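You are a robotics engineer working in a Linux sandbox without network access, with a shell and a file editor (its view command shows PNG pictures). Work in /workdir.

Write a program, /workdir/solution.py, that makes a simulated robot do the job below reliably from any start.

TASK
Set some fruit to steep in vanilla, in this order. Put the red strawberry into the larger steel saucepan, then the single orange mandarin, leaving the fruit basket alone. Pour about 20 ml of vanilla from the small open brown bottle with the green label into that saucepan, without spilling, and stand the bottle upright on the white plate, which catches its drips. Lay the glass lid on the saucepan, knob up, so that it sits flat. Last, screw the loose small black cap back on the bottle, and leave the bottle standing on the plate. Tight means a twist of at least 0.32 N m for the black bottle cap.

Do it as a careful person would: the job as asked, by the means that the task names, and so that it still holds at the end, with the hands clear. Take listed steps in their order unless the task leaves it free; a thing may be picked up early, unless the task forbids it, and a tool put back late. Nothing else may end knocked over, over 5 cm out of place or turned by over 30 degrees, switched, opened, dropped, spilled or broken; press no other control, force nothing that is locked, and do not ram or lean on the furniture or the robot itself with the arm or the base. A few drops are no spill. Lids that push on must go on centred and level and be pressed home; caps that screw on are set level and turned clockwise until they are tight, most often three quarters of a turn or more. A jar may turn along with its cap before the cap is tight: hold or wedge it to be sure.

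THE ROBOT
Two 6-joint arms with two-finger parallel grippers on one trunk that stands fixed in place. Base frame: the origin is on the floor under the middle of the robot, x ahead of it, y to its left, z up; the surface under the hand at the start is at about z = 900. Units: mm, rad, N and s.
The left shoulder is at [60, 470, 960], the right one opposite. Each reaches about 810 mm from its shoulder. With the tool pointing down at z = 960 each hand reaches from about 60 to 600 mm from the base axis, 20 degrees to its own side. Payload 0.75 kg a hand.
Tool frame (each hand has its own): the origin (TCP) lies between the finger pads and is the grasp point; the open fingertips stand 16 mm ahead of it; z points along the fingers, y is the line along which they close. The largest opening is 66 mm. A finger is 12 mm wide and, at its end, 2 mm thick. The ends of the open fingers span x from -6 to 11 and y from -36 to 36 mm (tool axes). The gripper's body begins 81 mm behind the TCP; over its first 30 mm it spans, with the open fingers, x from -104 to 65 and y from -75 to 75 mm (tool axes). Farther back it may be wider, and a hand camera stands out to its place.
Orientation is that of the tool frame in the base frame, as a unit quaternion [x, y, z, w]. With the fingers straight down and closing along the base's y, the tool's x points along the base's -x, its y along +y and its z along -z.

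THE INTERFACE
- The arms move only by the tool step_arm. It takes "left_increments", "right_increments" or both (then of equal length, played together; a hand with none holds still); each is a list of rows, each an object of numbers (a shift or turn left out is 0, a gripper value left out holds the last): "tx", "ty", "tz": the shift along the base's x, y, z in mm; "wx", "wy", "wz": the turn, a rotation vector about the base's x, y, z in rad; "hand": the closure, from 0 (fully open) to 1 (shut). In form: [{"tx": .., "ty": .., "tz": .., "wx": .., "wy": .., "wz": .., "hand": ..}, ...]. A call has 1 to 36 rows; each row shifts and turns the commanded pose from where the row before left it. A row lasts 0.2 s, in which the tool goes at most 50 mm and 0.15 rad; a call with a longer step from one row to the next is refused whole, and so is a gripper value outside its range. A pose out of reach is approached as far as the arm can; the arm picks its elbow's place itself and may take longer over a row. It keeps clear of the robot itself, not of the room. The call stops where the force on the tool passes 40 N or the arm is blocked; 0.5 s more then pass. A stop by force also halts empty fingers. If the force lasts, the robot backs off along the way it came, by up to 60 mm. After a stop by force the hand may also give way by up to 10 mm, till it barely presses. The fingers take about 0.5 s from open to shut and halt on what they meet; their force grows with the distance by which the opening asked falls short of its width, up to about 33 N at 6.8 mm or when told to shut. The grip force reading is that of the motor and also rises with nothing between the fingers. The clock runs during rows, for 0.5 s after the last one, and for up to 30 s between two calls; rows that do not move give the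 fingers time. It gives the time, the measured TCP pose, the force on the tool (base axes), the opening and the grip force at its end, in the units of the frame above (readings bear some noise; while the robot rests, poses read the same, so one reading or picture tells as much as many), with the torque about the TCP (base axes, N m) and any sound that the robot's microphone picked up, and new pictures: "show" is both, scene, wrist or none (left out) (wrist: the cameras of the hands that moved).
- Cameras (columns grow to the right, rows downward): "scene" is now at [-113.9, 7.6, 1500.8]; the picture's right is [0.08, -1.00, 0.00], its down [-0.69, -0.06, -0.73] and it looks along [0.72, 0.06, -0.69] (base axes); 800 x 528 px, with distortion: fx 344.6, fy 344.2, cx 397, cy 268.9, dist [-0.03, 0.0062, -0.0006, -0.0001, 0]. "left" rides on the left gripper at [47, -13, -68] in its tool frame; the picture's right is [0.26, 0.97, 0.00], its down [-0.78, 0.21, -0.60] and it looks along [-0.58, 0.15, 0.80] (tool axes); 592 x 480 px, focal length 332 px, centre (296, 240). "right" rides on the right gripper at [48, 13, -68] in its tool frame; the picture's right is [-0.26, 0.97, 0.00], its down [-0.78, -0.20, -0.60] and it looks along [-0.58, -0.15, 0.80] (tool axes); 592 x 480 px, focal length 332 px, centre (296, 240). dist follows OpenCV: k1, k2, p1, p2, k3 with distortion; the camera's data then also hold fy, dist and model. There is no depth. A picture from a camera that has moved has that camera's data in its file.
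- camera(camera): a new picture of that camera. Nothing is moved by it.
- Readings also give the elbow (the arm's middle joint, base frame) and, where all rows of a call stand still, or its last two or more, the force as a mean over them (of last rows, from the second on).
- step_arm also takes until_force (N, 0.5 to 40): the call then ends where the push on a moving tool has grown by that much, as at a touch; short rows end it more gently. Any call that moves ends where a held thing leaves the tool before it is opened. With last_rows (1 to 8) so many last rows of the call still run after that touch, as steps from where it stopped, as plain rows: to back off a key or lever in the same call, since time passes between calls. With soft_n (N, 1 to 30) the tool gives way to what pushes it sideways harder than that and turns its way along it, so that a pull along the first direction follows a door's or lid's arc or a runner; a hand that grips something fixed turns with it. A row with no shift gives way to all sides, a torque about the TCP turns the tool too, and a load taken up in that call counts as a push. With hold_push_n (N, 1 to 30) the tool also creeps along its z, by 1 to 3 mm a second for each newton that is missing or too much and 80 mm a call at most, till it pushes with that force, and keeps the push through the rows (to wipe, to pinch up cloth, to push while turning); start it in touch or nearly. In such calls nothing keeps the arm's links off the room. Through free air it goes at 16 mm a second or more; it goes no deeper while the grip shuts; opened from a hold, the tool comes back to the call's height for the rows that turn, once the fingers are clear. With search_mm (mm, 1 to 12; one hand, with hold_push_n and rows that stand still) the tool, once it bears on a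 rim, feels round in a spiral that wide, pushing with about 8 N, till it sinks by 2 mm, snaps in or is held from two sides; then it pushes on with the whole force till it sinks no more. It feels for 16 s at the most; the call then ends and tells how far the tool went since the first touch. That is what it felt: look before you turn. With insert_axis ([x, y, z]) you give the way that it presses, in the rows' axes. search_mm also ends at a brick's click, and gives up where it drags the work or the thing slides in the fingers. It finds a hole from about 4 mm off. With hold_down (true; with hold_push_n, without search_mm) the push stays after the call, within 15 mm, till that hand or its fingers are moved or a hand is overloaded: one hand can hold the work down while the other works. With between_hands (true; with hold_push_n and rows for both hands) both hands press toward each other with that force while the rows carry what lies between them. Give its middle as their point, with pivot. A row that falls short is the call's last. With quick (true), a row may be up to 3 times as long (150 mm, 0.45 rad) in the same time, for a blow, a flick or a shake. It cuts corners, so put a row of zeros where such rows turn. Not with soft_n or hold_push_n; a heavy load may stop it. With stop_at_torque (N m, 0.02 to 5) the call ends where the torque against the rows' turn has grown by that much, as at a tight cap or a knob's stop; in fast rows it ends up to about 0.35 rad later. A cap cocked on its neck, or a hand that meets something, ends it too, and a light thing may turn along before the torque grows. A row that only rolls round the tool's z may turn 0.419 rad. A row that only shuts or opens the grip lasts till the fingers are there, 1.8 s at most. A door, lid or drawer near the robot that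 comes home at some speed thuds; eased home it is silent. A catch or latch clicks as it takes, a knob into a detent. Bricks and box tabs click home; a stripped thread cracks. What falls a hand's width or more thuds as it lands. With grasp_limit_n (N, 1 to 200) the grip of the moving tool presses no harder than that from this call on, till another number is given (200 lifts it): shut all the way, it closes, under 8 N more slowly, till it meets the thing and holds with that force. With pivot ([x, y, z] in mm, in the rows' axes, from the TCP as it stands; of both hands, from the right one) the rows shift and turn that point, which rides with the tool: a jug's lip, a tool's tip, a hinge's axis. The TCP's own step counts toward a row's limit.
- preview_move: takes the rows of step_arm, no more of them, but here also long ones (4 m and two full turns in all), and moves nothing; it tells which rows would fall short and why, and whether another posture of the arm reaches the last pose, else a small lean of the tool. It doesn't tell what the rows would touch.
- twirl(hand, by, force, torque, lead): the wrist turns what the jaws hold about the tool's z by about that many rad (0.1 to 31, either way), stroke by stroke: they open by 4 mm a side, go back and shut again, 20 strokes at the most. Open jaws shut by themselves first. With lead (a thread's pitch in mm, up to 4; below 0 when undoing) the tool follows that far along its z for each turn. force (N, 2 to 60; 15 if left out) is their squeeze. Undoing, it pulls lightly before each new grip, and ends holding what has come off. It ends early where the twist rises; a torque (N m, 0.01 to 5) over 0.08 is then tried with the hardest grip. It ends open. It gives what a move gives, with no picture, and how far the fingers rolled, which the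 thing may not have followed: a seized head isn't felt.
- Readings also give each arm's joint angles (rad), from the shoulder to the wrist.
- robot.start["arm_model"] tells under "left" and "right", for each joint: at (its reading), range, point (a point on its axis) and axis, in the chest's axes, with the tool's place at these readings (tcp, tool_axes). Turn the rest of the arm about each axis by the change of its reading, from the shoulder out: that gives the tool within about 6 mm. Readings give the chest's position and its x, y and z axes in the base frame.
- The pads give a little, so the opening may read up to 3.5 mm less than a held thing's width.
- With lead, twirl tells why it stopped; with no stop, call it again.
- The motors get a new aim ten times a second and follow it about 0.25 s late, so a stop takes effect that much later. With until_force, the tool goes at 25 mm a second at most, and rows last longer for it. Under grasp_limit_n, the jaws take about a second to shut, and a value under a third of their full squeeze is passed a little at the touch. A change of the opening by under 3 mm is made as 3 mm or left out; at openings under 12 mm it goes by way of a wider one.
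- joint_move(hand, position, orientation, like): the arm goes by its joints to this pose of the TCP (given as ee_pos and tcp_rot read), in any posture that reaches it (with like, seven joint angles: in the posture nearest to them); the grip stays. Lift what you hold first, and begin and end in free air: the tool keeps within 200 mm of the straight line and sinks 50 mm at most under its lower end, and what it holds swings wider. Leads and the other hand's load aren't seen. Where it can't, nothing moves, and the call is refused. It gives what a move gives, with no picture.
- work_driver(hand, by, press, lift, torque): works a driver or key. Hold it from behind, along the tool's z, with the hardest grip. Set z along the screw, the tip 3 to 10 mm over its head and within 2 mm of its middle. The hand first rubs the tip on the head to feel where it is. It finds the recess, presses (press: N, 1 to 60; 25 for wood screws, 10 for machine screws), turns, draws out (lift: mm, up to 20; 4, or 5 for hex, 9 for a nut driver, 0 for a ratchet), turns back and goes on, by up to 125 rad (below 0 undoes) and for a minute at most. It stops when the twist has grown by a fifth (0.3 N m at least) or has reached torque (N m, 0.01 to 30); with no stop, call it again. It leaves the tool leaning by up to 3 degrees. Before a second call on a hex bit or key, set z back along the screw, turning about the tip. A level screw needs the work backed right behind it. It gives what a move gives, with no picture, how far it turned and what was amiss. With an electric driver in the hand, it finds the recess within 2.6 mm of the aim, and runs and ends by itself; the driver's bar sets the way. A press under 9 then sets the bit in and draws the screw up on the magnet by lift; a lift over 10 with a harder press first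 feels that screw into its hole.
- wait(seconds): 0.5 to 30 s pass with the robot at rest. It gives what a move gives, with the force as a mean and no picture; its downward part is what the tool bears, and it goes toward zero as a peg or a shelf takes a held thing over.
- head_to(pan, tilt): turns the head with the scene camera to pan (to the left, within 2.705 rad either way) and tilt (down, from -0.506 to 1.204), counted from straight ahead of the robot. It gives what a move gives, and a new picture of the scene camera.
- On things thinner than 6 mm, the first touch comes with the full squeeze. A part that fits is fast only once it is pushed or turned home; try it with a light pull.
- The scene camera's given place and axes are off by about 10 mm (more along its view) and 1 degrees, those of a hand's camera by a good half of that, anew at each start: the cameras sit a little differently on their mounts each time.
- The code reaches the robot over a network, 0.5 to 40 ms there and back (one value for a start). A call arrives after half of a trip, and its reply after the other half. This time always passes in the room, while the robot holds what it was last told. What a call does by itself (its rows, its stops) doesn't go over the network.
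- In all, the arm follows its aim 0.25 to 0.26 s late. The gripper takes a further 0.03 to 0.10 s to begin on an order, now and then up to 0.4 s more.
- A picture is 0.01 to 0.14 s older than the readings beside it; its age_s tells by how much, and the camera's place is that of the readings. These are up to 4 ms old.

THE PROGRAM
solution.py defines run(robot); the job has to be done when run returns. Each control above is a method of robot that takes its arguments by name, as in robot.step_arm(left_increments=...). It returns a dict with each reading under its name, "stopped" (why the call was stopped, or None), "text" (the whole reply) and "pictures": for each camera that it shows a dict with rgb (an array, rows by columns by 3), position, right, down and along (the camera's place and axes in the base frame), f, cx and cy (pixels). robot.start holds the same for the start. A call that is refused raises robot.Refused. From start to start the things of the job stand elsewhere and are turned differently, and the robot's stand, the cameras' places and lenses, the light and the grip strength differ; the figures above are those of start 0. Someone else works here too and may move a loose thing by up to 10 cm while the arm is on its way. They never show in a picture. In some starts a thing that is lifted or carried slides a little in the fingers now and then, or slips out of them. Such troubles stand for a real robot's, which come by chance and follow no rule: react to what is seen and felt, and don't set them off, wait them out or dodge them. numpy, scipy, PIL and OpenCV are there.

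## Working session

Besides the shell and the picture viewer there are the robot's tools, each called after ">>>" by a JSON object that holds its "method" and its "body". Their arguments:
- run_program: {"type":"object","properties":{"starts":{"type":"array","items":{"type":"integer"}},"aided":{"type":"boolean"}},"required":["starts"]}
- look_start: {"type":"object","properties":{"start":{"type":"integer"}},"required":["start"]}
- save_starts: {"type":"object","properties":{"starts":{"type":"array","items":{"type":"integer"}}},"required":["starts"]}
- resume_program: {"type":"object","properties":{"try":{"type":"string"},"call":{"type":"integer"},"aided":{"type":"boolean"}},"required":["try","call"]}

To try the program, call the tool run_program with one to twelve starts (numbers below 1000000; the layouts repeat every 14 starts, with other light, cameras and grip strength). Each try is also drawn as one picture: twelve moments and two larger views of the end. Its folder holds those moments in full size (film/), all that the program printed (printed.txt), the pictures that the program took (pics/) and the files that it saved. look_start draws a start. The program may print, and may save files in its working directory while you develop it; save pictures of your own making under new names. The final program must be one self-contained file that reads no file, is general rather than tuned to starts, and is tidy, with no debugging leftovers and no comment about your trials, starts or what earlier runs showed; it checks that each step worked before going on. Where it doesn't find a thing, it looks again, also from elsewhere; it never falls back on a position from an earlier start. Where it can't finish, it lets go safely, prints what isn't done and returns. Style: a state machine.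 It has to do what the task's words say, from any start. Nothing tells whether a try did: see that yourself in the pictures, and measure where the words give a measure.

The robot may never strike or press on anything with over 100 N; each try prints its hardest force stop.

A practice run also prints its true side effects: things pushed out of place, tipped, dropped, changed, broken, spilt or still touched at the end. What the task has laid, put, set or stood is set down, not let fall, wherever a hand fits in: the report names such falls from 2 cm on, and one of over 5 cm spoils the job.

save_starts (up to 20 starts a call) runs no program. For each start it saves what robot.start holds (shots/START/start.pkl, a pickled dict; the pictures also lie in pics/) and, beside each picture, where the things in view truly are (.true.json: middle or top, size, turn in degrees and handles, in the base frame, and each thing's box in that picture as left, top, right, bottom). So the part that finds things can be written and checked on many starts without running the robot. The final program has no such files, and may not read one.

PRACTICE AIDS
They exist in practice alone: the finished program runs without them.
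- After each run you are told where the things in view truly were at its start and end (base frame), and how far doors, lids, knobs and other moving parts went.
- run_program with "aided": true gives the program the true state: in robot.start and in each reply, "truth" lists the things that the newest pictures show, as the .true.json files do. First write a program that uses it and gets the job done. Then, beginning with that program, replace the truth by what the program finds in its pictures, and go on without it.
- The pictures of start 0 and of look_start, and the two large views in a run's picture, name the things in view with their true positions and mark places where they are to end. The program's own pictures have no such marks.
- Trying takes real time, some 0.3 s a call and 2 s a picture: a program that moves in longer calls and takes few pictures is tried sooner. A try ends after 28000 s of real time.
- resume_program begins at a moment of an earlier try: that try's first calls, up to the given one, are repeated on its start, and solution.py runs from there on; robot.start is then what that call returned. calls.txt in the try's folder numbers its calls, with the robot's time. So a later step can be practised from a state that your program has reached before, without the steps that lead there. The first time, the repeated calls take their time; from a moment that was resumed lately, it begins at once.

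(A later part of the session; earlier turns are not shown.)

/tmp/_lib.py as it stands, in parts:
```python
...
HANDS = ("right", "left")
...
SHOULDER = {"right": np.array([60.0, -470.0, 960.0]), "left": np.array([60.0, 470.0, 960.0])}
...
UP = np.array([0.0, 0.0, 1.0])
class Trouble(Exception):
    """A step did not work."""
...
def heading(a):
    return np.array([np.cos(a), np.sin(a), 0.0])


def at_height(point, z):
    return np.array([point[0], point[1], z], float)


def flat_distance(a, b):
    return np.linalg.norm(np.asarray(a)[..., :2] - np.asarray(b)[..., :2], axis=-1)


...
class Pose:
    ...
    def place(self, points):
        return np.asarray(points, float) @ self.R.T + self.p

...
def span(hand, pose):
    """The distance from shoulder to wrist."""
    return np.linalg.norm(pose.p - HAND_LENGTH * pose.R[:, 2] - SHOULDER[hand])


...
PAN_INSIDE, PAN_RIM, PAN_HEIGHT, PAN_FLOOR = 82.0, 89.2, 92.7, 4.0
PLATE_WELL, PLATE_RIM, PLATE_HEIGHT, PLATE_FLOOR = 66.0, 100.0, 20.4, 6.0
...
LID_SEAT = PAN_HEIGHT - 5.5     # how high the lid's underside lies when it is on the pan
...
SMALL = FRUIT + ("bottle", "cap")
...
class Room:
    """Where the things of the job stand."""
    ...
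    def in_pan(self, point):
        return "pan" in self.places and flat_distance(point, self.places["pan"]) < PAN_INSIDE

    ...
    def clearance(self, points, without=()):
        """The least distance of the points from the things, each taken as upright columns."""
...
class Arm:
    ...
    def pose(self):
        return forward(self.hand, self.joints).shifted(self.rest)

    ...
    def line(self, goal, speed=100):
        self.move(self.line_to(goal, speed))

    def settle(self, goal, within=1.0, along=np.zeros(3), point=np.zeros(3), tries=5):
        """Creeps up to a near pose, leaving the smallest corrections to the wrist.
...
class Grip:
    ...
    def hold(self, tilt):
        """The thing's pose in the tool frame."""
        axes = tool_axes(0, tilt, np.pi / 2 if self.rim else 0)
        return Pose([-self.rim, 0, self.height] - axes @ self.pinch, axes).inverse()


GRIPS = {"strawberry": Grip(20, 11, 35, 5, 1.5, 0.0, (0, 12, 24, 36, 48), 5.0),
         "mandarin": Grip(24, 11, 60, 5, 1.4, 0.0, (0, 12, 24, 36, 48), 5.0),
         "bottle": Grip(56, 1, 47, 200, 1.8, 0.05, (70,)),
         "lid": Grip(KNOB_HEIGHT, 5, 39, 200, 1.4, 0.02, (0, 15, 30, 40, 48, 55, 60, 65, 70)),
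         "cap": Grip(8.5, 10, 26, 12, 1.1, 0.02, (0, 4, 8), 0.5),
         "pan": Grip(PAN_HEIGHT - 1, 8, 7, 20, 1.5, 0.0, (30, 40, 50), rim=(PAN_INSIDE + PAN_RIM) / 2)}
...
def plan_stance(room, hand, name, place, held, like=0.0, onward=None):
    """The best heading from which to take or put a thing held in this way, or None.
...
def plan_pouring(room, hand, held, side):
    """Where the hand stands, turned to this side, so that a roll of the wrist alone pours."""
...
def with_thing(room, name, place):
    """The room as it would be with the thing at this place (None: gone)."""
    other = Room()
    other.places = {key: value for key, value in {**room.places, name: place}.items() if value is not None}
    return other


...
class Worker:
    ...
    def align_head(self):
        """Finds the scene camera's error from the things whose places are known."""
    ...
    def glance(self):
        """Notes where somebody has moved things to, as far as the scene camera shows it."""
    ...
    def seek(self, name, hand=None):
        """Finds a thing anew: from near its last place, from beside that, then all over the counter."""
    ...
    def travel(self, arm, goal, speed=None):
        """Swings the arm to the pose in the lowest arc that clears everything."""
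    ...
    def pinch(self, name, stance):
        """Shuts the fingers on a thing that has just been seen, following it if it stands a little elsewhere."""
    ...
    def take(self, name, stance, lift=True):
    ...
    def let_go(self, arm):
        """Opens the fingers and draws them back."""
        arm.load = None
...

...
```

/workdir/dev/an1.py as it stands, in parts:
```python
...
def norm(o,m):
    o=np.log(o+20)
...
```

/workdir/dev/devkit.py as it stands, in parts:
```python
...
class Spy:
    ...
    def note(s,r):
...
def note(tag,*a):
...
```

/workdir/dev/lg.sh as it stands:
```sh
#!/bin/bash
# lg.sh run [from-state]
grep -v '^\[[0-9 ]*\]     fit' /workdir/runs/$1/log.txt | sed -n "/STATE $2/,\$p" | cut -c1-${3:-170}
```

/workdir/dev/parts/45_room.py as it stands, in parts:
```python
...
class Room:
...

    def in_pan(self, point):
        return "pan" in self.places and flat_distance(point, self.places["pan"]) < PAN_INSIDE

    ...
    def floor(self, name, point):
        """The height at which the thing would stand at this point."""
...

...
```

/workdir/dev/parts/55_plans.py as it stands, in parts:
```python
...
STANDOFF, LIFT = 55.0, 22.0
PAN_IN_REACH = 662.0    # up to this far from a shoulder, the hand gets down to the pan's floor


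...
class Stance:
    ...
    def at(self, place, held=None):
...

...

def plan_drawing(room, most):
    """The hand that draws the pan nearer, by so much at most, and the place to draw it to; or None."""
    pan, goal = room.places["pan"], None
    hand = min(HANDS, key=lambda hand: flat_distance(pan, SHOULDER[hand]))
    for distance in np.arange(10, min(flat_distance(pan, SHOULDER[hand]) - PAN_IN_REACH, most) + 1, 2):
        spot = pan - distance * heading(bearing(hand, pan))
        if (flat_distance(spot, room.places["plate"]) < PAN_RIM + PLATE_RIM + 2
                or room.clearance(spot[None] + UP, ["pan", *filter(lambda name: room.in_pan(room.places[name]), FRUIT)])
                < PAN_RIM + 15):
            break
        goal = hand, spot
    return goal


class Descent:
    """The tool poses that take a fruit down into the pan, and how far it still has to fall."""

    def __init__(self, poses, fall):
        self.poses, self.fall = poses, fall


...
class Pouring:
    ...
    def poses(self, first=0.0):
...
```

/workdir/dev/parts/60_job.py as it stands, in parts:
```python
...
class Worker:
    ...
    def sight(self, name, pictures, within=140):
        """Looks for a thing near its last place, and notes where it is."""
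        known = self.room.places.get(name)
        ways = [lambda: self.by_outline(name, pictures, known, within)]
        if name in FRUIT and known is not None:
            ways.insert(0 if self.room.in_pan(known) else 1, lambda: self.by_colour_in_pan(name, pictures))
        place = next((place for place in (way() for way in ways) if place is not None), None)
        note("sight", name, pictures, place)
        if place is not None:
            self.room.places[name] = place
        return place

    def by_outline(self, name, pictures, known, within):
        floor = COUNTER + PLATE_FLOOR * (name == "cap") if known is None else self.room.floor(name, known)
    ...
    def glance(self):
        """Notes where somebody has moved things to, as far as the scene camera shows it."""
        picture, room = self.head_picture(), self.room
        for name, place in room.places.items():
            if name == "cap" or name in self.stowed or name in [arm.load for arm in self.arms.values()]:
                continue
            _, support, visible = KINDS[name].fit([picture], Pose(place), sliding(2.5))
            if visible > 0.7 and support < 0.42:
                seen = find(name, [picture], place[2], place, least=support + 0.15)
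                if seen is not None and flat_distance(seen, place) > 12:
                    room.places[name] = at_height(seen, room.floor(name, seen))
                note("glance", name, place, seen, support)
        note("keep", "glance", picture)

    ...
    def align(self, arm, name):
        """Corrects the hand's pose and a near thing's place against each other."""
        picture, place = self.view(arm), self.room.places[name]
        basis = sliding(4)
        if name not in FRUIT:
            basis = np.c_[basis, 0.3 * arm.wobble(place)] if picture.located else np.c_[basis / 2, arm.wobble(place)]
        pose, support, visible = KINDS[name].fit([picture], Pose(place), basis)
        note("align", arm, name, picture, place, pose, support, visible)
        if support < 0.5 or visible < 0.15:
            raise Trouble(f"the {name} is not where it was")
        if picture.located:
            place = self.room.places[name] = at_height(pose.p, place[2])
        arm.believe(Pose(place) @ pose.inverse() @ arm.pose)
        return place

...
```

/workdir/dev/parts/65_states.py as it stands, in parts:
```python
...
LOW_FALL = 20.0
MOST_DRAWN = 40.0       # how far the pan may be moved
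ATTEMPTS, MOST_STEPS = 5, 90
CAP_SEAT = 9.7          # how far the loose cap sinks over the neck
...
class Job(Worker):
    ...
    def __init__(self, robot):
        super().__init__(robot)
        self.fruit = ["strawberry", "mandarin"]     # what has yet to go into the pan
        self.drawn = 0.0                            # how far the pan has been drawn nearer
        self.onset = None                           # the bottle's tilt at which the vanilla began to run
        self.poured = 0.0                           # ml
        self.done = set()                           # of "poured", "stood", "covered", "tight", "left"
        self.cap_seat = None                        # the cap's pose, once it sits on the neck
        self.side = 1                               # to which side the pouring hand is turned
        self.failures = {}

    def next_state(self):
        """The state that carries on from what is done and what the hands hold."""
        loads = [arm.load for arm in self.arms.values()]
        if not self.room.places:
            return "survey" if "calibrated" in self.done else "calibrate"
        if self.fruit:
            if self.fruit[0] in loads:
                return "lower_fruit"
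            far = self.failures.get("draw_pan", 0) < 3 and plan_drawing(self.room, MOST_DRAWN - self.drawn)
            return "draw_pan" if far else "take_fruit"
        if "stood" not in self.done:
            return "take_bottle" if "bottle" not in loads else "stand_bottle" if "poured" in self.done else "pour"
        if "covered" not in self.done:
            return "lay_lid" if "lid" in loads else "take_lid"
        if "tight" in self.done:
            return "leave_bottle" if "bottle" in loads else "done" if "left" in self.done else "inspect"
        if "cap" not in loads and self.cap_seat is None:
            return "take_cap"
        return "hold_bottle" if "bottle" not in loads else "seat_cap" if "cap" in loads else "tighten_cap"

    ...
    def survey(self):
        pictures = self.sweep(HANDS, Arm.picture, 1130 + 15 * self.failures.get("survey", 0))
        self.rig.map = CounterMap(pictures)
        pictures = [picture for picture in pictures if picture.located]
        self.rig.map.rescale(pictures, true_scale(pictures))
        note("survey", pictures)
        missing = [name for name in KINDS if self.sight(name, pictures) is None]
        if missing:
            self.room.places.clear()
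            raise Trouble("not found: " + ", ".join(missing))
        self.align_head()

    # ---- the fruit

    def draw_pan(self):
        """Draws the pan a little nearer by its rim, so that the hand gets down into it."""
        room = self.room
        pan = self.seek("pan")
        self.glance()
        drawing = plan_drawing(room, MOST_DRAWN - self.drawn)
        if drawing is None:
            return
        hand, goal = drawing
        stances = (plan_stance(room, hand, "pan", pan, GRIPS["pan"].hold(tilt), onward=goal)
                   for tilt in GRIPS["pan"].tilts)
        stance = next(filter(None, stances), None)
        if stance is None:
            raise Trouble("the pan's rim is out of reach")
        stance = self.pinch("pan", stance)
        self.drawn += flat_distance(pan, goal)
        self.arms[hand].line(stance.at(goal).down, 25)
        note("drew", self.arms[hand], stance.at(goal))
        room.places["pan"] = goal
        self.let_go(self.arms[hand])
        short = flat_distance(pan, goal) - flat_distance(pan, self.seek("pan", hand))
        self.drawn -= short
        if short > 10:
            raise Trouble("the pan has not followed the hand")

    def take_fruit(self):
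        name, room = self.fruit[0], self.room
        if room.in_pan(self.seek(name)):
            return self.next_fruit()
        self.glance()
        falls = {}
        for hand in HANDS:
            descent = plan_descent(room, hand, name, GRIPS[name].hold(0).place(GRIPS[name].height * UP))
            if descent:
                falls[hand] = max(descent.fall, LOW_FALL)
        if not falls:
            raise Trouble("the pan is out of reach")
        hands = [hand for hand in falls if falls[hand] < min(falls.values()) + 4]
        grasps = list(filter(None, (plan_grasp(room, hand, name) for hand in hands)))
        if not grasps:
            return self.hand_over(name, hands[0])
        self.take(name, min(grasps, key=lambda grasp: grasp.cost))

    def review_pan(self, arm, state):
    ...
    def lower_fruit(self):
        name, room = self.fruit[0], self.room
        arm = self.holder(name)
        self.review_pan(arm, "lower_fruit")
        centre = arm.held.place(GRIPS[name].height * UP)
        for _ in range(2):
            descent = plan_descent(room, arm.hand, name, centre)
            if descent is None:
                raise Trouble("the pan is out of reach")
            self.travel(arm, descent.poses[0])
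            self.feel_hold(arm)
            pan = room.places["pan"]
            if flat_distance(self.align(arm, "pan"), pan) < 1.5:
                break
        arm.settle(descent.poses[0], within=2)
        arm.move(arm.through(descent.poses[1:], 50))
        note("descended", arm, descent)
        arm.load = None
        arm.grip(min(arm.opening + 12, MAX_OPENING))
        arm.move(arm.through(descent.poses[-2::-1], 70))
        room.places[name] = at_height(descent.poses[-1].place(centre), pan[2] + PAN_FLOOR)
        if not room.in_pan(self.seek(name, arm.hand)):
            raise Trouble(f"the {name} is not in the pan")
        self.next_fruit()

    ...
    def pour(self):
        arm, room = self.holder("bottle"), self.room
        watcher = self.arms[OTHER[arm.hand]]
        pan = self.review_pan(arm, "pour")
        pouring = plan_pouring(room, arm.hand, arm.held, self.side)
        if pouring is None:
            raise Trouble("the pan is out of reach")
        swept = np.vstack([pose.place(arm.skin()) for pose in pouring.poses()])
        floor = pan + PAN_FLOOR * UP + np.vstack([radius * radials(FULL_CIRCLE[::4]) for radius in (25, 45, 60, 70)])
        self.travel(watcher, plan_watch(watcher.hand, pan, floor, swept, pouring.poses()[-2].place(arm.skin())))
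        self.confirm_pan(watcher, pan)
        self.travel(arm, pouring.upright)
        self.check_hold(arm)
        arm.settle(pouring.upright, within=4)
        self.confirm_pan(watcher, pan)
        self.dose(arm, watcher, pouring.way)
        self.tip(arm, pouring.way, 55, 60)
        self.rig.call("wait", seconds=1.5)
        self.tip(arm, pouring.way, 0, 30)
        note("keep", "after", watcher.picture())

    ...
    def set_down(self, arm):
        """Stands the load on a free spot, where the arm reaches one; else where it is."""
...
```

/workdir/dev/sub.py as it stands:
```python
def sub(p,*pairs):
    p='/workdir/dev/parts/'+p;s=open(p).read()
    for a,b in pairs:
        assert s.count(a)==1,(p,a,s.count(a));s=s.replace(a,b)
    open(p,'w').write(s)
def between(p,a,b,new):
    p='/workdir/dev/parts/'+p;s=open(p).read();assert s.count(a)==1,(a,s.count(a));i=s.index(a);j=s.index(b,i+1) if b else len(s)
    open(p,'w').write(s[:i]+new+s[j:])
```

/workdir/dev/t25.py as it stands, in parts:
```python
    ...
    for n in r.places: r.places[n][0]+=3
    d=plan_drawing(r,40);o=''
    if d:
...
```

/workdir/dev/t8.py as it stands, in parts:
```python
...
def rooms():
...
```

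```bash
cd /workdir/dev; ./lg.sh 029_start3 draw_pan 190 | grep -v settled | head -100
```

```text
[43 60] STATE draw_pan
[45 79]   sight pan [608.8  25.3 900. ] truth ([693.0, 30.0, 949.0], 0, 0.0) [652]
[47 83] TRUTH moved saucepan [693.0, 30.0, 949.0] [759.0, 24.0, 949.0] 0 tcp [array([ 353.5, -425.6, 1171.4]), array([ 524.8,   91.8, 1080.8])]
[48 83]   align pan True [-4.5 -2.2  6.5] [-0.3 -0.5 -0. ] 0.27 0.68 ([759.0, 24.0, 949.0], 0, 1.0)
[48 83] TROUBLE draw_pan the pan is not where it was
[48 83] STATE recover
[51 88] STATE draw_pan
[53 91]   sight pan [674.4  17.9 900. ] truth ([759.0, 24.0, 949.0], 0, 1.0) [984]
[56 95]   align pan True [ 0.1 -0.3  0.4] [-0.1  0.1  0. ] 0.96 0.65 ([759.0, 24.0, 949.0], 0, 1.0)
[59 99] STOP stopped in row 2 (left hand): the force on the tool passed its limit at 40 N (the readings are  spans [507, 593]
[63 102]   align pan True [ 0.2 -0.6  0.7] [-0.1  0.   0. ] 0.85 0.59 ([759.0, 24.0, 949.0], 0, 1.0)
[68 110]   took pan left w2.7 tilt 34 [-0.5 -1.7 -2.7] [ 0.5  0.3 -0.7]
[69 111] STOP stopped in row 3 (left hand): the force on the tool passed its limit at 40 N (the readings are  spans [507, 596]
[70 112] STOP stopped in row 1 (left hand): the force on the tool passed its limit at 40 N (the readings are  spans [507, 595]
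[71 113] TRUTH moved saucepan [758.0, 23.0, 949.0] [755.0, 21.0, 949.0] 3 tcp [array([ 353.1, -425.7, 1171.7]), array([ 599.6,   71.5, 1003.6])]
[71 113] STOP stopped in row 7 (left hand): the force on the tool passed its limit at 40 N (the readings are  spans [507, 595]
[72 116] TRUTH moved saucepan [755.0, 21.0, 949.0] [747.0, 25.0, 949.0] 4 tcp [array([ 353.1, -425.7, 1171.7]), array([ 598.9,   71.3, 1010.2])]
[72 116] STOP stopped in row 10 (left hand): the force on the tool passed its limit at 40 N (the readings are spans [507, 591]
[72 116] TROUBLE draw_pan the left arm was stopped: stopped in row 10 (left hand): the force on the tool passed its limit at 40 N (the readings are from after the stop); the commanded pose i
[72 116] STATE recover
[75 121] STATE take_fruit
[78 128]   sight strawberry [ 317. -248.  900.] truth ([320.0, -243.0, 922.0], 0) [1965]
[81 130]   align strawberry True [0.1 0.  0. ] [0. 0. 0.] 0.86 1.00 ([320.0, -243.0, 922.0], 0)
[84 134]   align strawberry True [-0.7 -0.2  0. ] [0. 0. 0.] 0.84 1.00 ([320.0, -243.0, 922.0], 0)
[86 138]   took strawberry right w35.7 tilt 24 [-0.4 -0.9  1.1] [-0.5  0.   0.1]
[92 146]   lowered strawberry [-0.3 -0.1  0.2] [-0.2  0.2  0.3]
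[95 149]   align strawberry True [2.5 2.4 0. ] [0. 0. 0.] 0.92 1.00 ([412.0, 8.0, 928.0], 0)
[95 149] STATE take_fruit
[98 157]   sight strawberry [409.2   1.8 906. ] truth ([412.0, 8.0, 928.0], 0) [1064]
[102 161]   align strawberry True [1.1 0.8 0. ] [0. 0. 0.] 0.78 1.00 ([412.0, 8.0, 928.0], 0)
[106 165]   align strawberry False [1.  0.9 0. ] [0. 0. 0.] 0.61 1.00 ([412.0, 8.0, 928.0], 0)
[109 171]   took strawberry left w32.6 tilt 24 [-0.1 -0.9  2.1] [ 0.1 -0.2 -0. ]
[111 172] STATE lower_fruit
[114 176]   align pan False [-9.4  7.7  0.5] [0.4 1.4 0.1] 1.00 0.37 ([745.0, 27.0, 949.0], 0, -1.0)
[116 178] STOP stopped in row 2 (left hand): the force on the tool passed its limit at 40 N (the readings are  spans [503, 601]
[117 179] STOP stopped in row 3 (left hand): the force on the tool passed its limit at 40 N (the readings are  spans [503, 601]
[118 180] STOP stopped in row 5 (left hand): the force on the tool passed its limit at 40 N (the readings are  spans [503, 600]
[119 182]   descended fall 60 [  0.2  -1.5 -16.3] [ 0.7  1.3 -0.1]
[120 184] TRUTH moved strawberry [635.0, 55.0, 1003.0] [654.0, -22.0, 921.0] 102 tcp [array([ 356.1, -426.8, 1165.3]), array([ 637.1,   45.9, 1009.5])]
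[121 186] STOP stopped in row 5 (left hand): the force on the tool passed its limit at 40 N (the readings are  spans [503, 597]
[122 187] STOP stopped in row 5 (left hand): the force on the tool passed its limit at 40 N (the readings are  spans [503, 597]
[123 189] STOP stopped in row 5 (left hand): the force on the tool passed its limit at 40 N (the readings are  spans [503, 595]
[125 192] STOP stopped in row 4 (left hand): the force on the tool passed its limit at 40 N (the readings are  spans [503, 597]
[126 194] STOP stopped in row 12 (left hand): the force on the tool passed its limit at 40 N (the readings are spans [503, 596]
[127 196] STOP stopped in row 6 (left hand): the force on the tool passed its limit at 40 N (the readings are  spans [503, 599]
[128 197] STOP stopped in row 5 (left hand): the force on the tool passed its limit at 40 N (the readings are  spans [503, 601]
[129 200] STOP stopped in row 12 (left hand): the force on the tool passed its limit at 40 N (the readings are spans [503, 600]
[131 203]   sight strawberry [650.  -27.1 904. ] truth ([654.0, -22.0, 921.0], 102) [1221]
[131 203] STATE take_fruit
[133 209]   sight mandarin [564.3 176.1 900. ] truth ([566.0, 181.0, 923.0], 0) [1708]
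[137 213]   align mandarin True [0.1 0.5 0. ] [0. 0. 0.] 1.15 1.00 ([566.0, 181.0, 923.0], 0)
[140 216]   align mandarin True [-0.6 -0.   0. ] [0. 0. 0.] 1.10 0.85 ([566.0, 181.0, 923.0], 0)
[144 222]   took mandarin left w57.8 tilt 24 [-0.5  0.1  0.1] [-0.2  0.3 -0.1]
[146 224] STATE lower_fruit
[149 227]   align pan False [-9.4  5.7 -1.7] [0.4 1.9 0.4] 1.00 0.24 ([745.0, 27.0, 949.0], 0, -1.0)
[151 229] STOP stopped in row 2 (left hand): the force on the tool passed its limit at 40 N (the readings are  spans [503, 599]
[155 234] STOP stopped in row 4 (left hand): the force on the tool passed its limit at 40 N (the readings are  spans [503, 599]
[156 237] STOP stopped in row 13 (left hand): the force on the tool passed its limit at 40 N (the readings are spans [503, 596]
[157 239]   descended fall 55 [ 1.  -0.1 -7.6] [ 0.2  0.4 -0.1]
[158 240] TRUTH moved mandarin [644.0, 46.0, 991.0] [648.0, 48.0, 928.0] 0 tcp [array([ 356.6, -426.8, 1164.7]), array([ 641.3,   40.9, 1001.5])]
[159 242] STOP stopped in row 4 (left hand): the force on the tool passed its limit at 40 N (the readings are  spans [503, 599]
[160 243] STOP stopped in row 6 (left hand): the force on the tool passed its limit at 40 N (the readings are  spans [503, 598]
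[161 245] STOP stopped in row 6 (left hand): the force on the tool passed its limit at 40 N (the readings are  spans [503, 597]
[162 246] STOP stopped in row 4 (left hand): the force on the tool passed its limit at 40 N (the readings are  spans [503, 599]
[162 246] TROUBLE lower_fruit the left arm was stopped: stopped in row 4 (left hand): the force on the tool passed its limit at 40 N (the readings are from after the stop); the commanded pos
[162 246] STATE recover
[165 250] STOP stopped in row 4 (left hand): the force on the tool passed its limit at 40 N (the readings are  spans [503, 599]
[166 252] STATE take_fruit
[167 253] STOP stopped in row 3 (left hand): the force on the tool passed its limit at 40 N (the readings are  spans [503, 596]
[168 256] STOP stopped in row 9 (left hand): the force on the tool passed its limit at 40 N (the readings are  spans [503, 595]
[170 260]   sight mandarin None truth ([648.0, 48.0, 928.0], 0) [1828]
[172 266]   sight mandarin [649.4  36.3 904. ] truth ([648.0, 48.0, 928.0], 0) [2122]
[172 266] STATE take_bottle
[172 266] END
```

```bash
cd /workdir/dev; ./lg.sh 029_start9 draw_pan 190 | head -70
```

```text
[43 64] STATE draw_pan
[46 86]   sight pan [614.4 -19.8 900. ] truth ([693.0, -20.0, 949.0], 0, 0.0) [799]
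[49 90]   align pan True [-0.   0.1 -0.4] [ 0.   0.1 -0. ] 0.93 0.50 ([693.0, -20.0, 949.0], 0, 0.0)
[51 93]   settled right [ 1.   0.5 -0.9] [-0.   0.  -0.3] 1
[53 94]   align pan True [ 0.4 -0.1 -0.5] [ 0.1  0.1 -0. ] 0.91 0.37 ([693.0, -20.0, 949.0], 0, 0.0)
[54 96]   settled right [ 0.2 -0.2 -1.1] [-0.7  0.5  0. ] 1
[55 99] TRUTH moved saucepan [693.0, -20.0, 949.0] [691.0, -9.0, 949.0] 0 tcp [array([546.5, -78.7, 999.4]), array([ 351.7,  428. , 1167.9])]
[55 99]   took pan right w3.2 tilt 34 [-0.8 -0.7 -1.7] [-1.   0.5  0.5]
[56 101] TRUTH moved saucepan [691.0, -9.0, 949.0] [667.0, -23.0, 949.0] 0 tcp [array([ 547.6,  -78.2, 1000.1]), array([ 351.7,  428. , 1167.9])]
[56 101]   drew w2.8 [-1.9 -1.1 -3.3] [-0.2  0.6 -0.5]
[60 109]   sight pan [588.4 -31.2 900. ] truth ([667.0, -23.0, 949.0], 0, 6.0) [836]
[60 109] STATE take_fruit
[62 113]   sight strawberry [ 298.6 -306.6  900. ] truth ([294.0, -306.0, 922.0], 0) [1834]
[65 116]   align strawberry True [0.1 0.4 0. ] [0. 0. 0.] 1.15 1.00 ([294.0, -306.0, 922.0], 0)
[66 118]   settled right [-0.9  0.7 -0.8] [0.  0.  0.1] 0
[68 119]   align strawberry True [0.2 0.1 0. ] [0. 0. 0.] 1.09 1.00 ([294.0, -306.0, 922.0], 0)
[69 120]   settled right [-0.1  0.1 -0.1] [ 0.  -0.1  0.1] 1
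[70 125]   took strawberry right w34.8 tilt 0 [1.1 0.2 1.5] [ 0.2 -0.  -0.1]
[72 126] STATE lower_fruit
[75 132]   align pan False [-2.2  2.1 -1. ] [0.2 0.4 0.1] 0.92 0.30 ([667.0, -23.0, 949.0], 0, 6.0)
[78 135]   settled right [-0.4 -0.1 -1. ] [-0.2  0.6 -0.1] 3
[79 138]   descended fall 28 [ 0.8 -0.  -0.1] [-0.2  0.1  0.1]
[80 139] TRUTH moved strawberry [623.0, -16.0, 955.0] [636.0, -5.0, 927.0] 0 tcp [array([625.7, -17.8, 962. ]), array([ 350.1,  428.4, 1170.5])]
[83 147]   sight strawberry [638.6  -6.7 904. ] truth ([636.0, -5.0, 927.0], 0) [1509]
[83 147] STATE take_fruit
[86 155]   sight mandarin [566.9 221.1 900. ] truth ([563.0, 222.0, 923.0], 0) [1274]
[89 159]   align mandarin True [-1.2  0.6  0. ] [0. 0. 0.] 1.13 1.00 ([563.0, 222.0, 923.0], 0)
[90 161]   settled left [ 2.3 -0.2 -1.1] [-0.2 -0.1  0.2] 0
[92 162]   align mandarin True [-0.3 -0.1  0. ] [0. 0. 0.] 0.98 0.85 ([563.0, 222.0, 923.0], 0)
[94 164]   settled left [0.  0.7 0.1] [0.3 0.5 0.2] 2
[95 167]   took mandarin left w60.0 tilt 36 [-0.4  0.9  0.4] [0.3 0.5 0.2]
[100 174]   settled left [ 0.1  1.4 -3.2] [0.4 0.  0.1] 0
[101 175]   lowered mandarin [-3.  -0.9  0.1] [ 0.1  0.3 -0.2]
[104 179]   align mandarin False [ 0.7 -2.1  0. ] [0. 0. 0.] 1.11 1.00 ([412.0, -49.0, 929.0], 0)
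[104 179] STATE take_fruit
[107 186]   sight mandarin [417.2 -49.3 906. ] truth ([412.0, -49.0, 929.0], 0) [840]
[111 191]   align mandarin True [0.3 0.1 0. ] [0. 0. 0.] 0.98 1.00 ([412.0, -49.0, 929.0], 0)
[112 192]   settled right [-0.5  0.2  1.1] [-0.2  0.   0. ] 0
[114 194]   align mandarin True [-0.4  0.   0. ] [0. 0. 0.] 1.05 0.85 ([412.0, -49.0, 929.0], 0)
[115 195]   settled right [ 0.   0.4 -0.3] [ 0.1  0.1 -0.1] 1
[116 197]   took mandarin right w60.8 tilt 12 [0.6 0.2 1.1] [ 0.1 -0.2 -0. ]
[118 199] STATE lower_fruit
[121 202]   align pan False [0.3 1.3 0.5] [ 0.2 -0.   0. ] 1.00 0.29 ([667.0, -23.0, 949.0], 0, 6.0)
[121 202]   settled right [0.5 0.  0.6] [ 0.1 -0.1 -0.1] 0
[122 205]   descended fall 32 [1.3 1.8 0. ] [0.2 0.  0.2]
[123 207] TRUTH moved mandarin [579.0, -37.0, 960.0] [589.0, -27.0, 928.0] 0 tcp [array([581. , -38.1, 971. ]), array([ 357.2,  427.2, 1165.3])]
[126 215]   sight mandarin [593.9 -27.4 904. ] truth ([589.0, -27.0, 928.0], 0) [1949]
[126 215] STATE take_bottle
[126 215] END
```

```bash
cd /workdir/dev; cat > t26.py <<'E'
from lib import *
from t8 import rooms,tl
R=dict(rooms())
room=Room();room.places=dict(R[5].places)
for d in (670,700,730,760,790,810):
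    pan=room.places['pan']=at_height(SHOULDER['left']+d*heading(-0.67),900);o=[]
    held=GRIPS['bottle'].hold(np.radians(70))
    for side in (-1,1):
        p=plan_pouring(room,'left',held,side);o.append(p and 'pour %.1f span %.0f'%(p.cost,span('left',p.upright)))
    for t in GRIPS['lid'].tilts:
        s=plan_stance(with_thing(room,'pan',None),'left','lid',pan+LID_SEAT*UP,GRIPS['lid'].hold(t))
        if s: o.append('lid%d %.1f/%.0f'%(np.degrees(t)+.5,s.cost,span('left',s.down)))
    for t in np.radians((34,42,50,58,66)):
        s=plan_stance(room,'left','pan',pan,GRIPS['pan'].hold(t))
        if s: o.append('pan%d %.0f'%(np.degrees(t)+.5,span('left',s.down)))
    print(d,*o)
E
python t26.py
```

```text
670 pour 1.1 span 528 pour 1.1 span 528 lid40 1.1/591 lid48 0.3/564 lid55 0.1/542 lid60 0.4/537 lid65 0.5/537 lid70 0.6/527 pan34 511 pan42 483 pan50 473 pan58 500 pan66 521
700 pour 1.2 span 541 pour 1.2 span 541 lid48 1.1/592 lid55 0.3/570 lid60 0.4/556 lid65 0.5/553 lid70 0.7/555 pan34 538 pan42 511 pan50 501 pan58 500 pan66 513
730 pour 1.4 span 570 pour 1.4 span 570 lid55 1.6/598 lid60 0.7/584 lid65 0.7/574 lid70 0.8/571 pan34 566 pan42 539 pan50 513 pan58 508 pan66 512
760 pour 1.6 span 580 pour 1.6 span 580 lid65 1.8/600 lid70 1.6/591 pan34 594 pan42 567 pan50 541 pan58 536 pan66 540
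790 pour 2.4 span 591 pour 2.4 span 591 pan42 595 pan50 570 pan58 552 pan66 547
810 None None pan50 589 pan58 566 pan66 566
```

```bash
cd /workdir/dev; cat > ed.sh <<'E'
#!/bin/bash
python -c "
import sys;sys.path.insert(0,'/workdir/dev')
from sub import *
exec(sys.stdin.read())"
E
chmod +x ed.sh; ./ed.sh <<'E'
sub('55_plans.py',('(34, 42, 50), rim=(PAN_INSIDE + PAN_RIM) / 2)','(36, 43, 50, 58), rim=PAN_RIM - 2.5)'),
('''PAN_IN_REACH = 662.0    # up to this far from a shoulder, the hand gets down to the pan's floor
''','''PAN_IN_REACH = 655.0    # up to this far from a shoulder, the hand gets down to the pan's floor
PAN_LEEWAY = 44.0       # how far from its own place the pan may be left
'''))
between('55_plans.py','def plan_drawing','class Descent','''def plan_drawing(room, home, least_gain):
    """The hand that draws the pan nearer and the place, near its home, to draw it to; or None."""
    pan, best = room.places["pan"], None
    others = Room()
    others.places = {name: place for name, place in room.places.items() if not room.in_pan(place)}
    gain = min(flat_distance(pan, SHOULDER[hand]) for hand in HANDS) - least_gain

    def is_free(spot):
        return (flat_distance(spot, room.places["plate"]) > PAN_RIM + PLATE_RIM
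                and others.clearance(spot[None] + UP) > PAN_RIM + 13)
    for hand in HANDS:
        for offset in np.mgrid[-44:45:4, -44:45:4, 0:1].reshape(3, -1).T:
            spot = home + offset
            cost = max(flat_distance(spot, SHOULDER[hand]), PAN_IN_REACH) + 0.05 * flat_distance(spot, pan)
            if (np.linalg.norm(offset) <= PAN_LEEWAY and cost < gain
                    and all(map(is_free, np.linspace(spot, pan, 4, endpoint=False)))):
                gain, best = cost, (hand, spot)
    return best


def plan_rim_pinch(room, hand, goal):
    """The steepest stance at the pan's rim that leaves the arm bent, or None."""
    stances = [plan_stance(room, hand, "pan", room.places["pan"], GRIPS["pan"].hold(tilt), onward=goal)
               for tilt in GRIPS["pan"].tilts]
    return min(filter(None, stances), key=lambda stance: max(span(hand, stance.down), 545), default=None)


''')
sub('65_states.py',
('''MOST_DRAWN = 40.0       # how far the pan may be moved
''','''MOST_PULLS = 5
'''),
('''        self.drawn = 0.0                            # how far the pan has been drawn nearer
''','''        self.pan_home = None                        # where the pan stood at first
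        self.pulls, self.pan_touched = 0, False
        self.planned_fall = 0.0
'''),
('''        if self.fruit:
            if self.fruit[0] in loads:
                return "lower_fruit"
            far = self.failures.get("draw_pan", 0) < 3 and plan_drawing(self.room, MOST_DRAWN - self.drawn)
            return "draw_pan" if far else "take_fruit"
''','''        if self.pan_touched or not any(loads) and self.drawing():
            return "draw_pan"
        if self.fruit:
            return "lower_fruit" if self.fruit[0] in loads else "take_fruit"
'''),
('''        self.align_head()
''','''        self.pan_home = self.room.places["pan"]
        self.align_head()
'''),
('''        self.take(name, min(grasps, key=lambda grasp: grasp.cost))
''','''        self.planned_fall = min(falls.values())
        self.take(name, min(grasps, key=lambda grasp: grasp.cost))
'''),
('''        self.glance()
        falls = {}
''','''        self.glance()
        if self.drawing():
            return
        falls = {}
'''),
('''            if descent is None:
                raise Trouble("the pan is out of reach")
            self.travel(arm, descent.poses[0])''','''            if descent is None or descent.fall > self.planned_fall + 15:
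                self.set_down(arm)
                raise Trouble("the pan has moved out of this hand's reach")
            self.travel(arm, descent.poses[0])'''),
('''        note("descended"''','''        arm.settle(descent.poses[-1], within=3, tries=2)
        note("descended"'''),
('''        if pouring is None:
            raise Trouble("the pan is out of reach")''','''        if pouring is None:
            self.set_down(arm)
            raise Trouble("the pan has moved out of this hand's reach")'''),
('''        if stance is None:
            raise Trouble("the pan is out of reach")
        hand_points''','''        if stance is None:
            self.set_down(arm)
            raise Trouble("the pan has moved out of this hand's reach")
        hand_points'''),
)
between('65_states.py','    def draw_pan','    def take_fruit','''    def drawing(self):
        """How to draw the pan nearer, if that is worth doing for what is still to go into it or onto it."""
        if self.pulls >= MOST_PULLS or "covered" in self.done or self.room.in_pan(self.room.places["lid"]):
            return None
        return plan_drawing(self.room, self.pan_home, 10 if self.fruit else 55)

    def draw_pan(self):
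        """Draws the pan a little nearer by its rim; the state's next turn sees where it has got to."""
        room, before = self.room, self.room.places["pan"]
        moved = self.seek("pan") - before
        self.pan_touched = False
        for name in self.stowed:
            room.places[name] = room.places[name] + moved
        self.glance()
        drawing = self.drawing()
        if drawing is None:
            return
        hand, goal = drawing
        self.pulls += 1
        stance = plan_rim_pinch(room, hand, goal)
        if stance is None:
            raise Trouble("the pan's rim is out of reach")
        self.pan_touched = True
        stance = self.pinch("pan", stance)
        self.arms[hand].line(stance.at(goal).down, 25)
        note("drew", self.arms[hand], stance.at(goal))
        self.let_go(self.arms[hand])

''')
E
sed -i 's/plan_drawing(r,40)/plan_drawing(r,r.places["pan"],10)/; s/s=next(filter(None,(plan_stance.*None)$/s=plan_rim_pinch(r,h,g)/' t25.py; time python t25.py
```

```text
0 left 43 tilt 36 turn 0.01 span 545 sr 49@43/0.0 sl 12@34/None mr 51@40/None ml 11@38/0.4 0.1
1  sr None/0.0 sl 12@34/2.0 mr None/None ml 9@36/0.4 0.1
2  sr None/0.7 sl 3@3/0.3 mr None/None ml 3@16/0.1 0.1
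3 left 36 tilt 36 turn 0.01 span 545 sr 46@42/0.0 sl 17@39/None mr 50@39/None ml 13@39/0.8 0.1
4 left 43 tilt 36 turn 0.01 span 545 sr 49@43/0.1 sl 12@34/2.1 mr 51@40/None ml 11@38/0.8 0.1
5 left 43 tilt 36 turn 0.01 span 545 sr 49@43/0.0 sl 12@34/2.3 mr 51@40/None ml 11@38/0.5 0.2
6 left 23 tilt 36 turn -0.01 span 518 sr 64@51/0.0 sl 6@39/None mr 62@52/None ml 4@32/0.2 0.1
7 left 43 tilt 43 turn 0.01 span 532 sr 45@40/0.0 sl 19@40/None mr 50@39/None ml 17@42/0.4 0.1
8 right 43 tilt 36 turn -0.01 span 551 sr 13@43/0.0 sl 45@40/None mr 13@39/None ml 59@51/0.9 0.2
9 right 43 tilt 36 turn 0.02 span 551 sr 17@39/0.0 sl 52@45/None mr 13@39/None ml 62@52/0.5 0.2
10 left 43 tilt 36 turn 0.01 span 545 sr 49@43/0.0 sl 12@34/None mr 51@40/None ml 11@38/0.8 0.1
11 left 16 tilt 36 turn 0.01 span 511 sr 63@51/0.0 sl 6@30/1.8 mr 62@52/None ml 4@32/0.4 0.1
12 left 43 tilt 36 turn 0.01 span 545 sr 49@43/0.4 sl 12@34/None mr 51@40/None ml 11@38/0.6 0.1
13 left 23 tilt 36 turn -0.01 span 518 sr 64@51/0.0 sl 6@39/None mr 62@52/None ml 4@32/0.4 0.1
real	0m10.585s
user	0m9.313s
sys	0m1.446s
```

```bash
cd /workdir/dev; ./ed.sh <<'E'
sub('45_room.py',('''    def in_pan(self, point):''','''    def update(self, name, place):
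        """Notes a thing's place. If it has moved, what lies in it or on it has gone along."""
        bears = {"pan": self.in_pan, "plate": self.on_plate}.get(name)
        if bears and name in self.places and flat_distance(place, self.places[name]) > 8:
            for other in SMALL:
                if other in self.places and bears(self.places[other]):
                    self.places[other] = self.places[other] + place - self.places[name]
        self.places[name] = place

    def in_pan(self, point):'''))
sub('60_job.py',('''        if place is not None:
            self.room.places[name] = place
        return place

    def by_outline''','''        if place is not None:
            self.room.update(name, place)
        return place

    def by_outline'''),
('room.places[name] = at_height(seen, room.floor(name, seen))','room.update(name, at_height(seen, room.floor(name, seen)))'),
('''            place = self.room.places[name] = at_height(pose.p, place[2])
''','''            place = at_height(pose.p, place[2])
            self.room.update(name, place)
'''))
sub('65_states.py',('''        room, before = self.room, self.room.places["pan"]
        moved = self.seek("pan") - before
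        self.pan_touched = False
        for name in self.stowed:
            room.places[name] = room.places[name] + moved
''','''        self.seek("pan")
        self.pan_touched = False
'''),('plan_rim_pinch(room, hand, goal)','plan_rim_pinch(self.room, hand, goal)'))
E
./exp.sh e20.py
```

```text
(no output)
```

>>> {"method": "run_program", "body": {"starts": [3,7], "aided": true}}

```text
start 3: the program ran to its end; ended at 248 s after 155 calls; force stops 13, the hardest at 40 N; side effects: mandarin was let fall 2 cm into its place; picture: runs/030_start3/film.png
truly, at the start (base frame, mm): strawberry middle [320.0, -243.0, 922.0], turned -131.0 degrees; saucepan middle [693.0, 30.0, 949.0], turned 0.0 degrees; mandarin middle [566.0, 181.0, 923.0], turned 89.0 degrees; vanilla extract bottle middle [500.0, -159.0, 962.0], turned 170.0 degrees; side plate middle [395.0, -10.0, 910.0], turned -90.0 degrees; saucepan lid middle [371.0, 237.0, 929.0], turned 81.0 degrees; silicone spatula middle [430.0, 500.0, 906.0], turned -90.0 degrees; ramekin middle [650.0, -410.0, 923.0], turned -90.0 degrees; hob power key middle [644.0, 505.0, 903.0], slid to -0.0 (shut 0.0, open 2.0); hob plus key middle [644.0, 542.0, 903.0], slid to -0.0 (shut 0.0, open 2.0); hob minus key middle [644.0, 570.0, 903.0], slid to -0.0 (shut 0.0, open 2.0)
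truly, at the end (base frame, mm): strawberry middle [613.0, 1.0, 928.0], turned -111.0 degrees; saucepan middle [658.0, 33.0, 949.0], turned -5.0 degrees; mandarin middle [573.0, 42.0, 928.0], turned 106.0 degrees; vanilla extract bottle middle [500.0, -159.0, 962.0], turned 170.0 degrees; side plate middle [395.0, -10.0, 910.0], turned -90.0 degrees; saucepan lid middle [371.0, 237.0, 929.0], turned 81.0 degrees; black bottle cap middle [395.0, -62.0, 914.0], turned -90.0 degrees; measuring cup middle [704.0, 253.0, 928.0], turned -125.0 degrees; spoon middle [690.0, -135.0, 909.0], turned 2.0 degrees; ramekin middle [650.0, -410.0, 923.0], turned -90.0 degrees; teaspoon middle [680.0, -200.0, 907.0], turned -4.0 degrees; whisk middle [730.0, -290.0, 927.0], turned 3.0 degrees
truly, parts that move: hob power key slides from 0 (shut) to 2 (open) mm: -0 at the start, -0 to -0 on the way, -0 at the end; hob plus key slides from 0 (shut) to 2 (open) mm: -0 at the start, -0 to -0 on the way, -0 at the end; hob minus key slides from 0 (shut) to 2 (open) mm: -0 at the start, -0 to -0 on the way, -0 at the end; back right ring key slides from 0 (shut) to 2 (open) mm: -0 at the start, -0 to -0 on the way, -0 at the end; top baking drawer slides from 0 (shut) to 380 (open) mm: 0 at the start, 0 to 0 on the way, 0 at the end; front right ring key slides from 0 (shut) to 2 (open) mm: -0 at the start, -0 to -0 on the way, -0 at the end; dial turns from 0 (shut) to 355 (open) degrees: 0 at the start, 0 to 0 on the way, 0 at the end; back left ring key slides from 0 (shut) to 2 (open) mm: -0 at the start, -0 to -0 on the way, -0 at the end
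lower_fruit: the left arm was stopped: stopped in row 7 (left hand): the force on the tool passed its limit at 40 N (the readings are from after the stop); the commanded pose is now the measured one
lower_fruit: the left arm finds no free way
sim 248 s, real 265 s

start 7: the program ran to its end; ended at 251 s after 159 calls; force stops 2, the hardest at 40 N; side effects: strawberry was let fall 3 cm into its place; picture: runs/030_start7/film.png
truly, at the start (base frame, mm): strawberry middle [329.0, -232.0, 922.0], turned 114.0 degrees; saucepan middle [698.0, 15.0, 949.0], turned -1.0 degrees; mandarin middle [556.0, 245.0, 923.0], turned 94.0 degrees; vanilla extract bottle middle [470.0, -316.0, 962.0], turned 145.0 degrees; side plate middle [377.0, -18.0, 910.0], turned 177.0 degrees; saucepan lid middle [400.0, 228.0, 929.0], turned -5.0 degrees; black bottle cap middle [325.0, -15.0, 914.0], turned 177.0 degrees; silicone spatula middle [430.0, 500.0, 906.0], turned -90.0 degrees
truly, at the end (base frame, mm): strawberry middle [602.0, 50.0, 921.0], turned -12.0 degrees; saucepan middle [660.0, 18.0, 949.0], turned -8.0 degrees; mandarin middle [614.0, -1.0, 928.0], turned 80.0 degrees; vanilla extract bottle middle [470.0, -316.0, 962.0], turned 145.0 degrees; side plate middle [377.0, -18.0, 910.0], turned 177.0 degrees; saucepan lid middle [400.0, 228.0, 929.0], turned -5.0 degrees; spoon middle [690.0, -135.0, 909.0], turned 2.0 degrees; black bottle cap middle [325.0, -15.0, 914.0], turned 177.0 degrees; teaspoon middle [680.0, -200.0, 907.0], turned -4.0 degrees; measuring cup middle [704.0, 253.0, 928.0], turned -125.0 degrees; ramekin middle [650.0, -410.0, 923.0], turned -90.0 degrees; dial middle [890.0, -150.0, 948.0], turned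 to 0.0 degrees (shut 0.0, open 355.0); whisk middle [730.0, -290.0, 927.0], turned 3.0 degrees; kitchen timer middle [890.0, -150.0, 917.0], turned -90.0 degrees; double cream carton middle [930.0, 200.0, 966.0], turned -65.0 degrees
truly, parts that move: hob power key slides from 0 (shut) to 2 (open) mm: -0 at the start, -0 to -0 on the way, -0 at the end; hob plus key slides from 0 (shut) to 2 (open) mm: -0 at the start, -0 to -0 on the way, -0 at the end; hob minus key slides from 0 (shut) to 2 (open) mm: -0 at the start, -0 to -0 on the way, -0 at the end; back right ring key slides from 0 (shut) to 2 (open) mm: -0 at the start, -0 to -0 on the way, -0 at the end; top baking drawer slides from 0 (shut) to 380 (open) mm: 0 at the start, 0 to 0 on the way, 0 at the end; front right ring key slides from 0 (shut) to 2 (open) mm: -0 at the start, -0 to -0 on the way, -0 at the end; back left ring key slides from 0 (shut) to 2 (open) mm: -0 at the start, -0 to -0 on the way, -0 at the end; dial turns from 0 (shut) to 355 (open) degrees: 0 at the start, 0 to 0 on the way, 0 at the end
draw_pan: the pan is not where it was
sim 251 s, real 268 s
```

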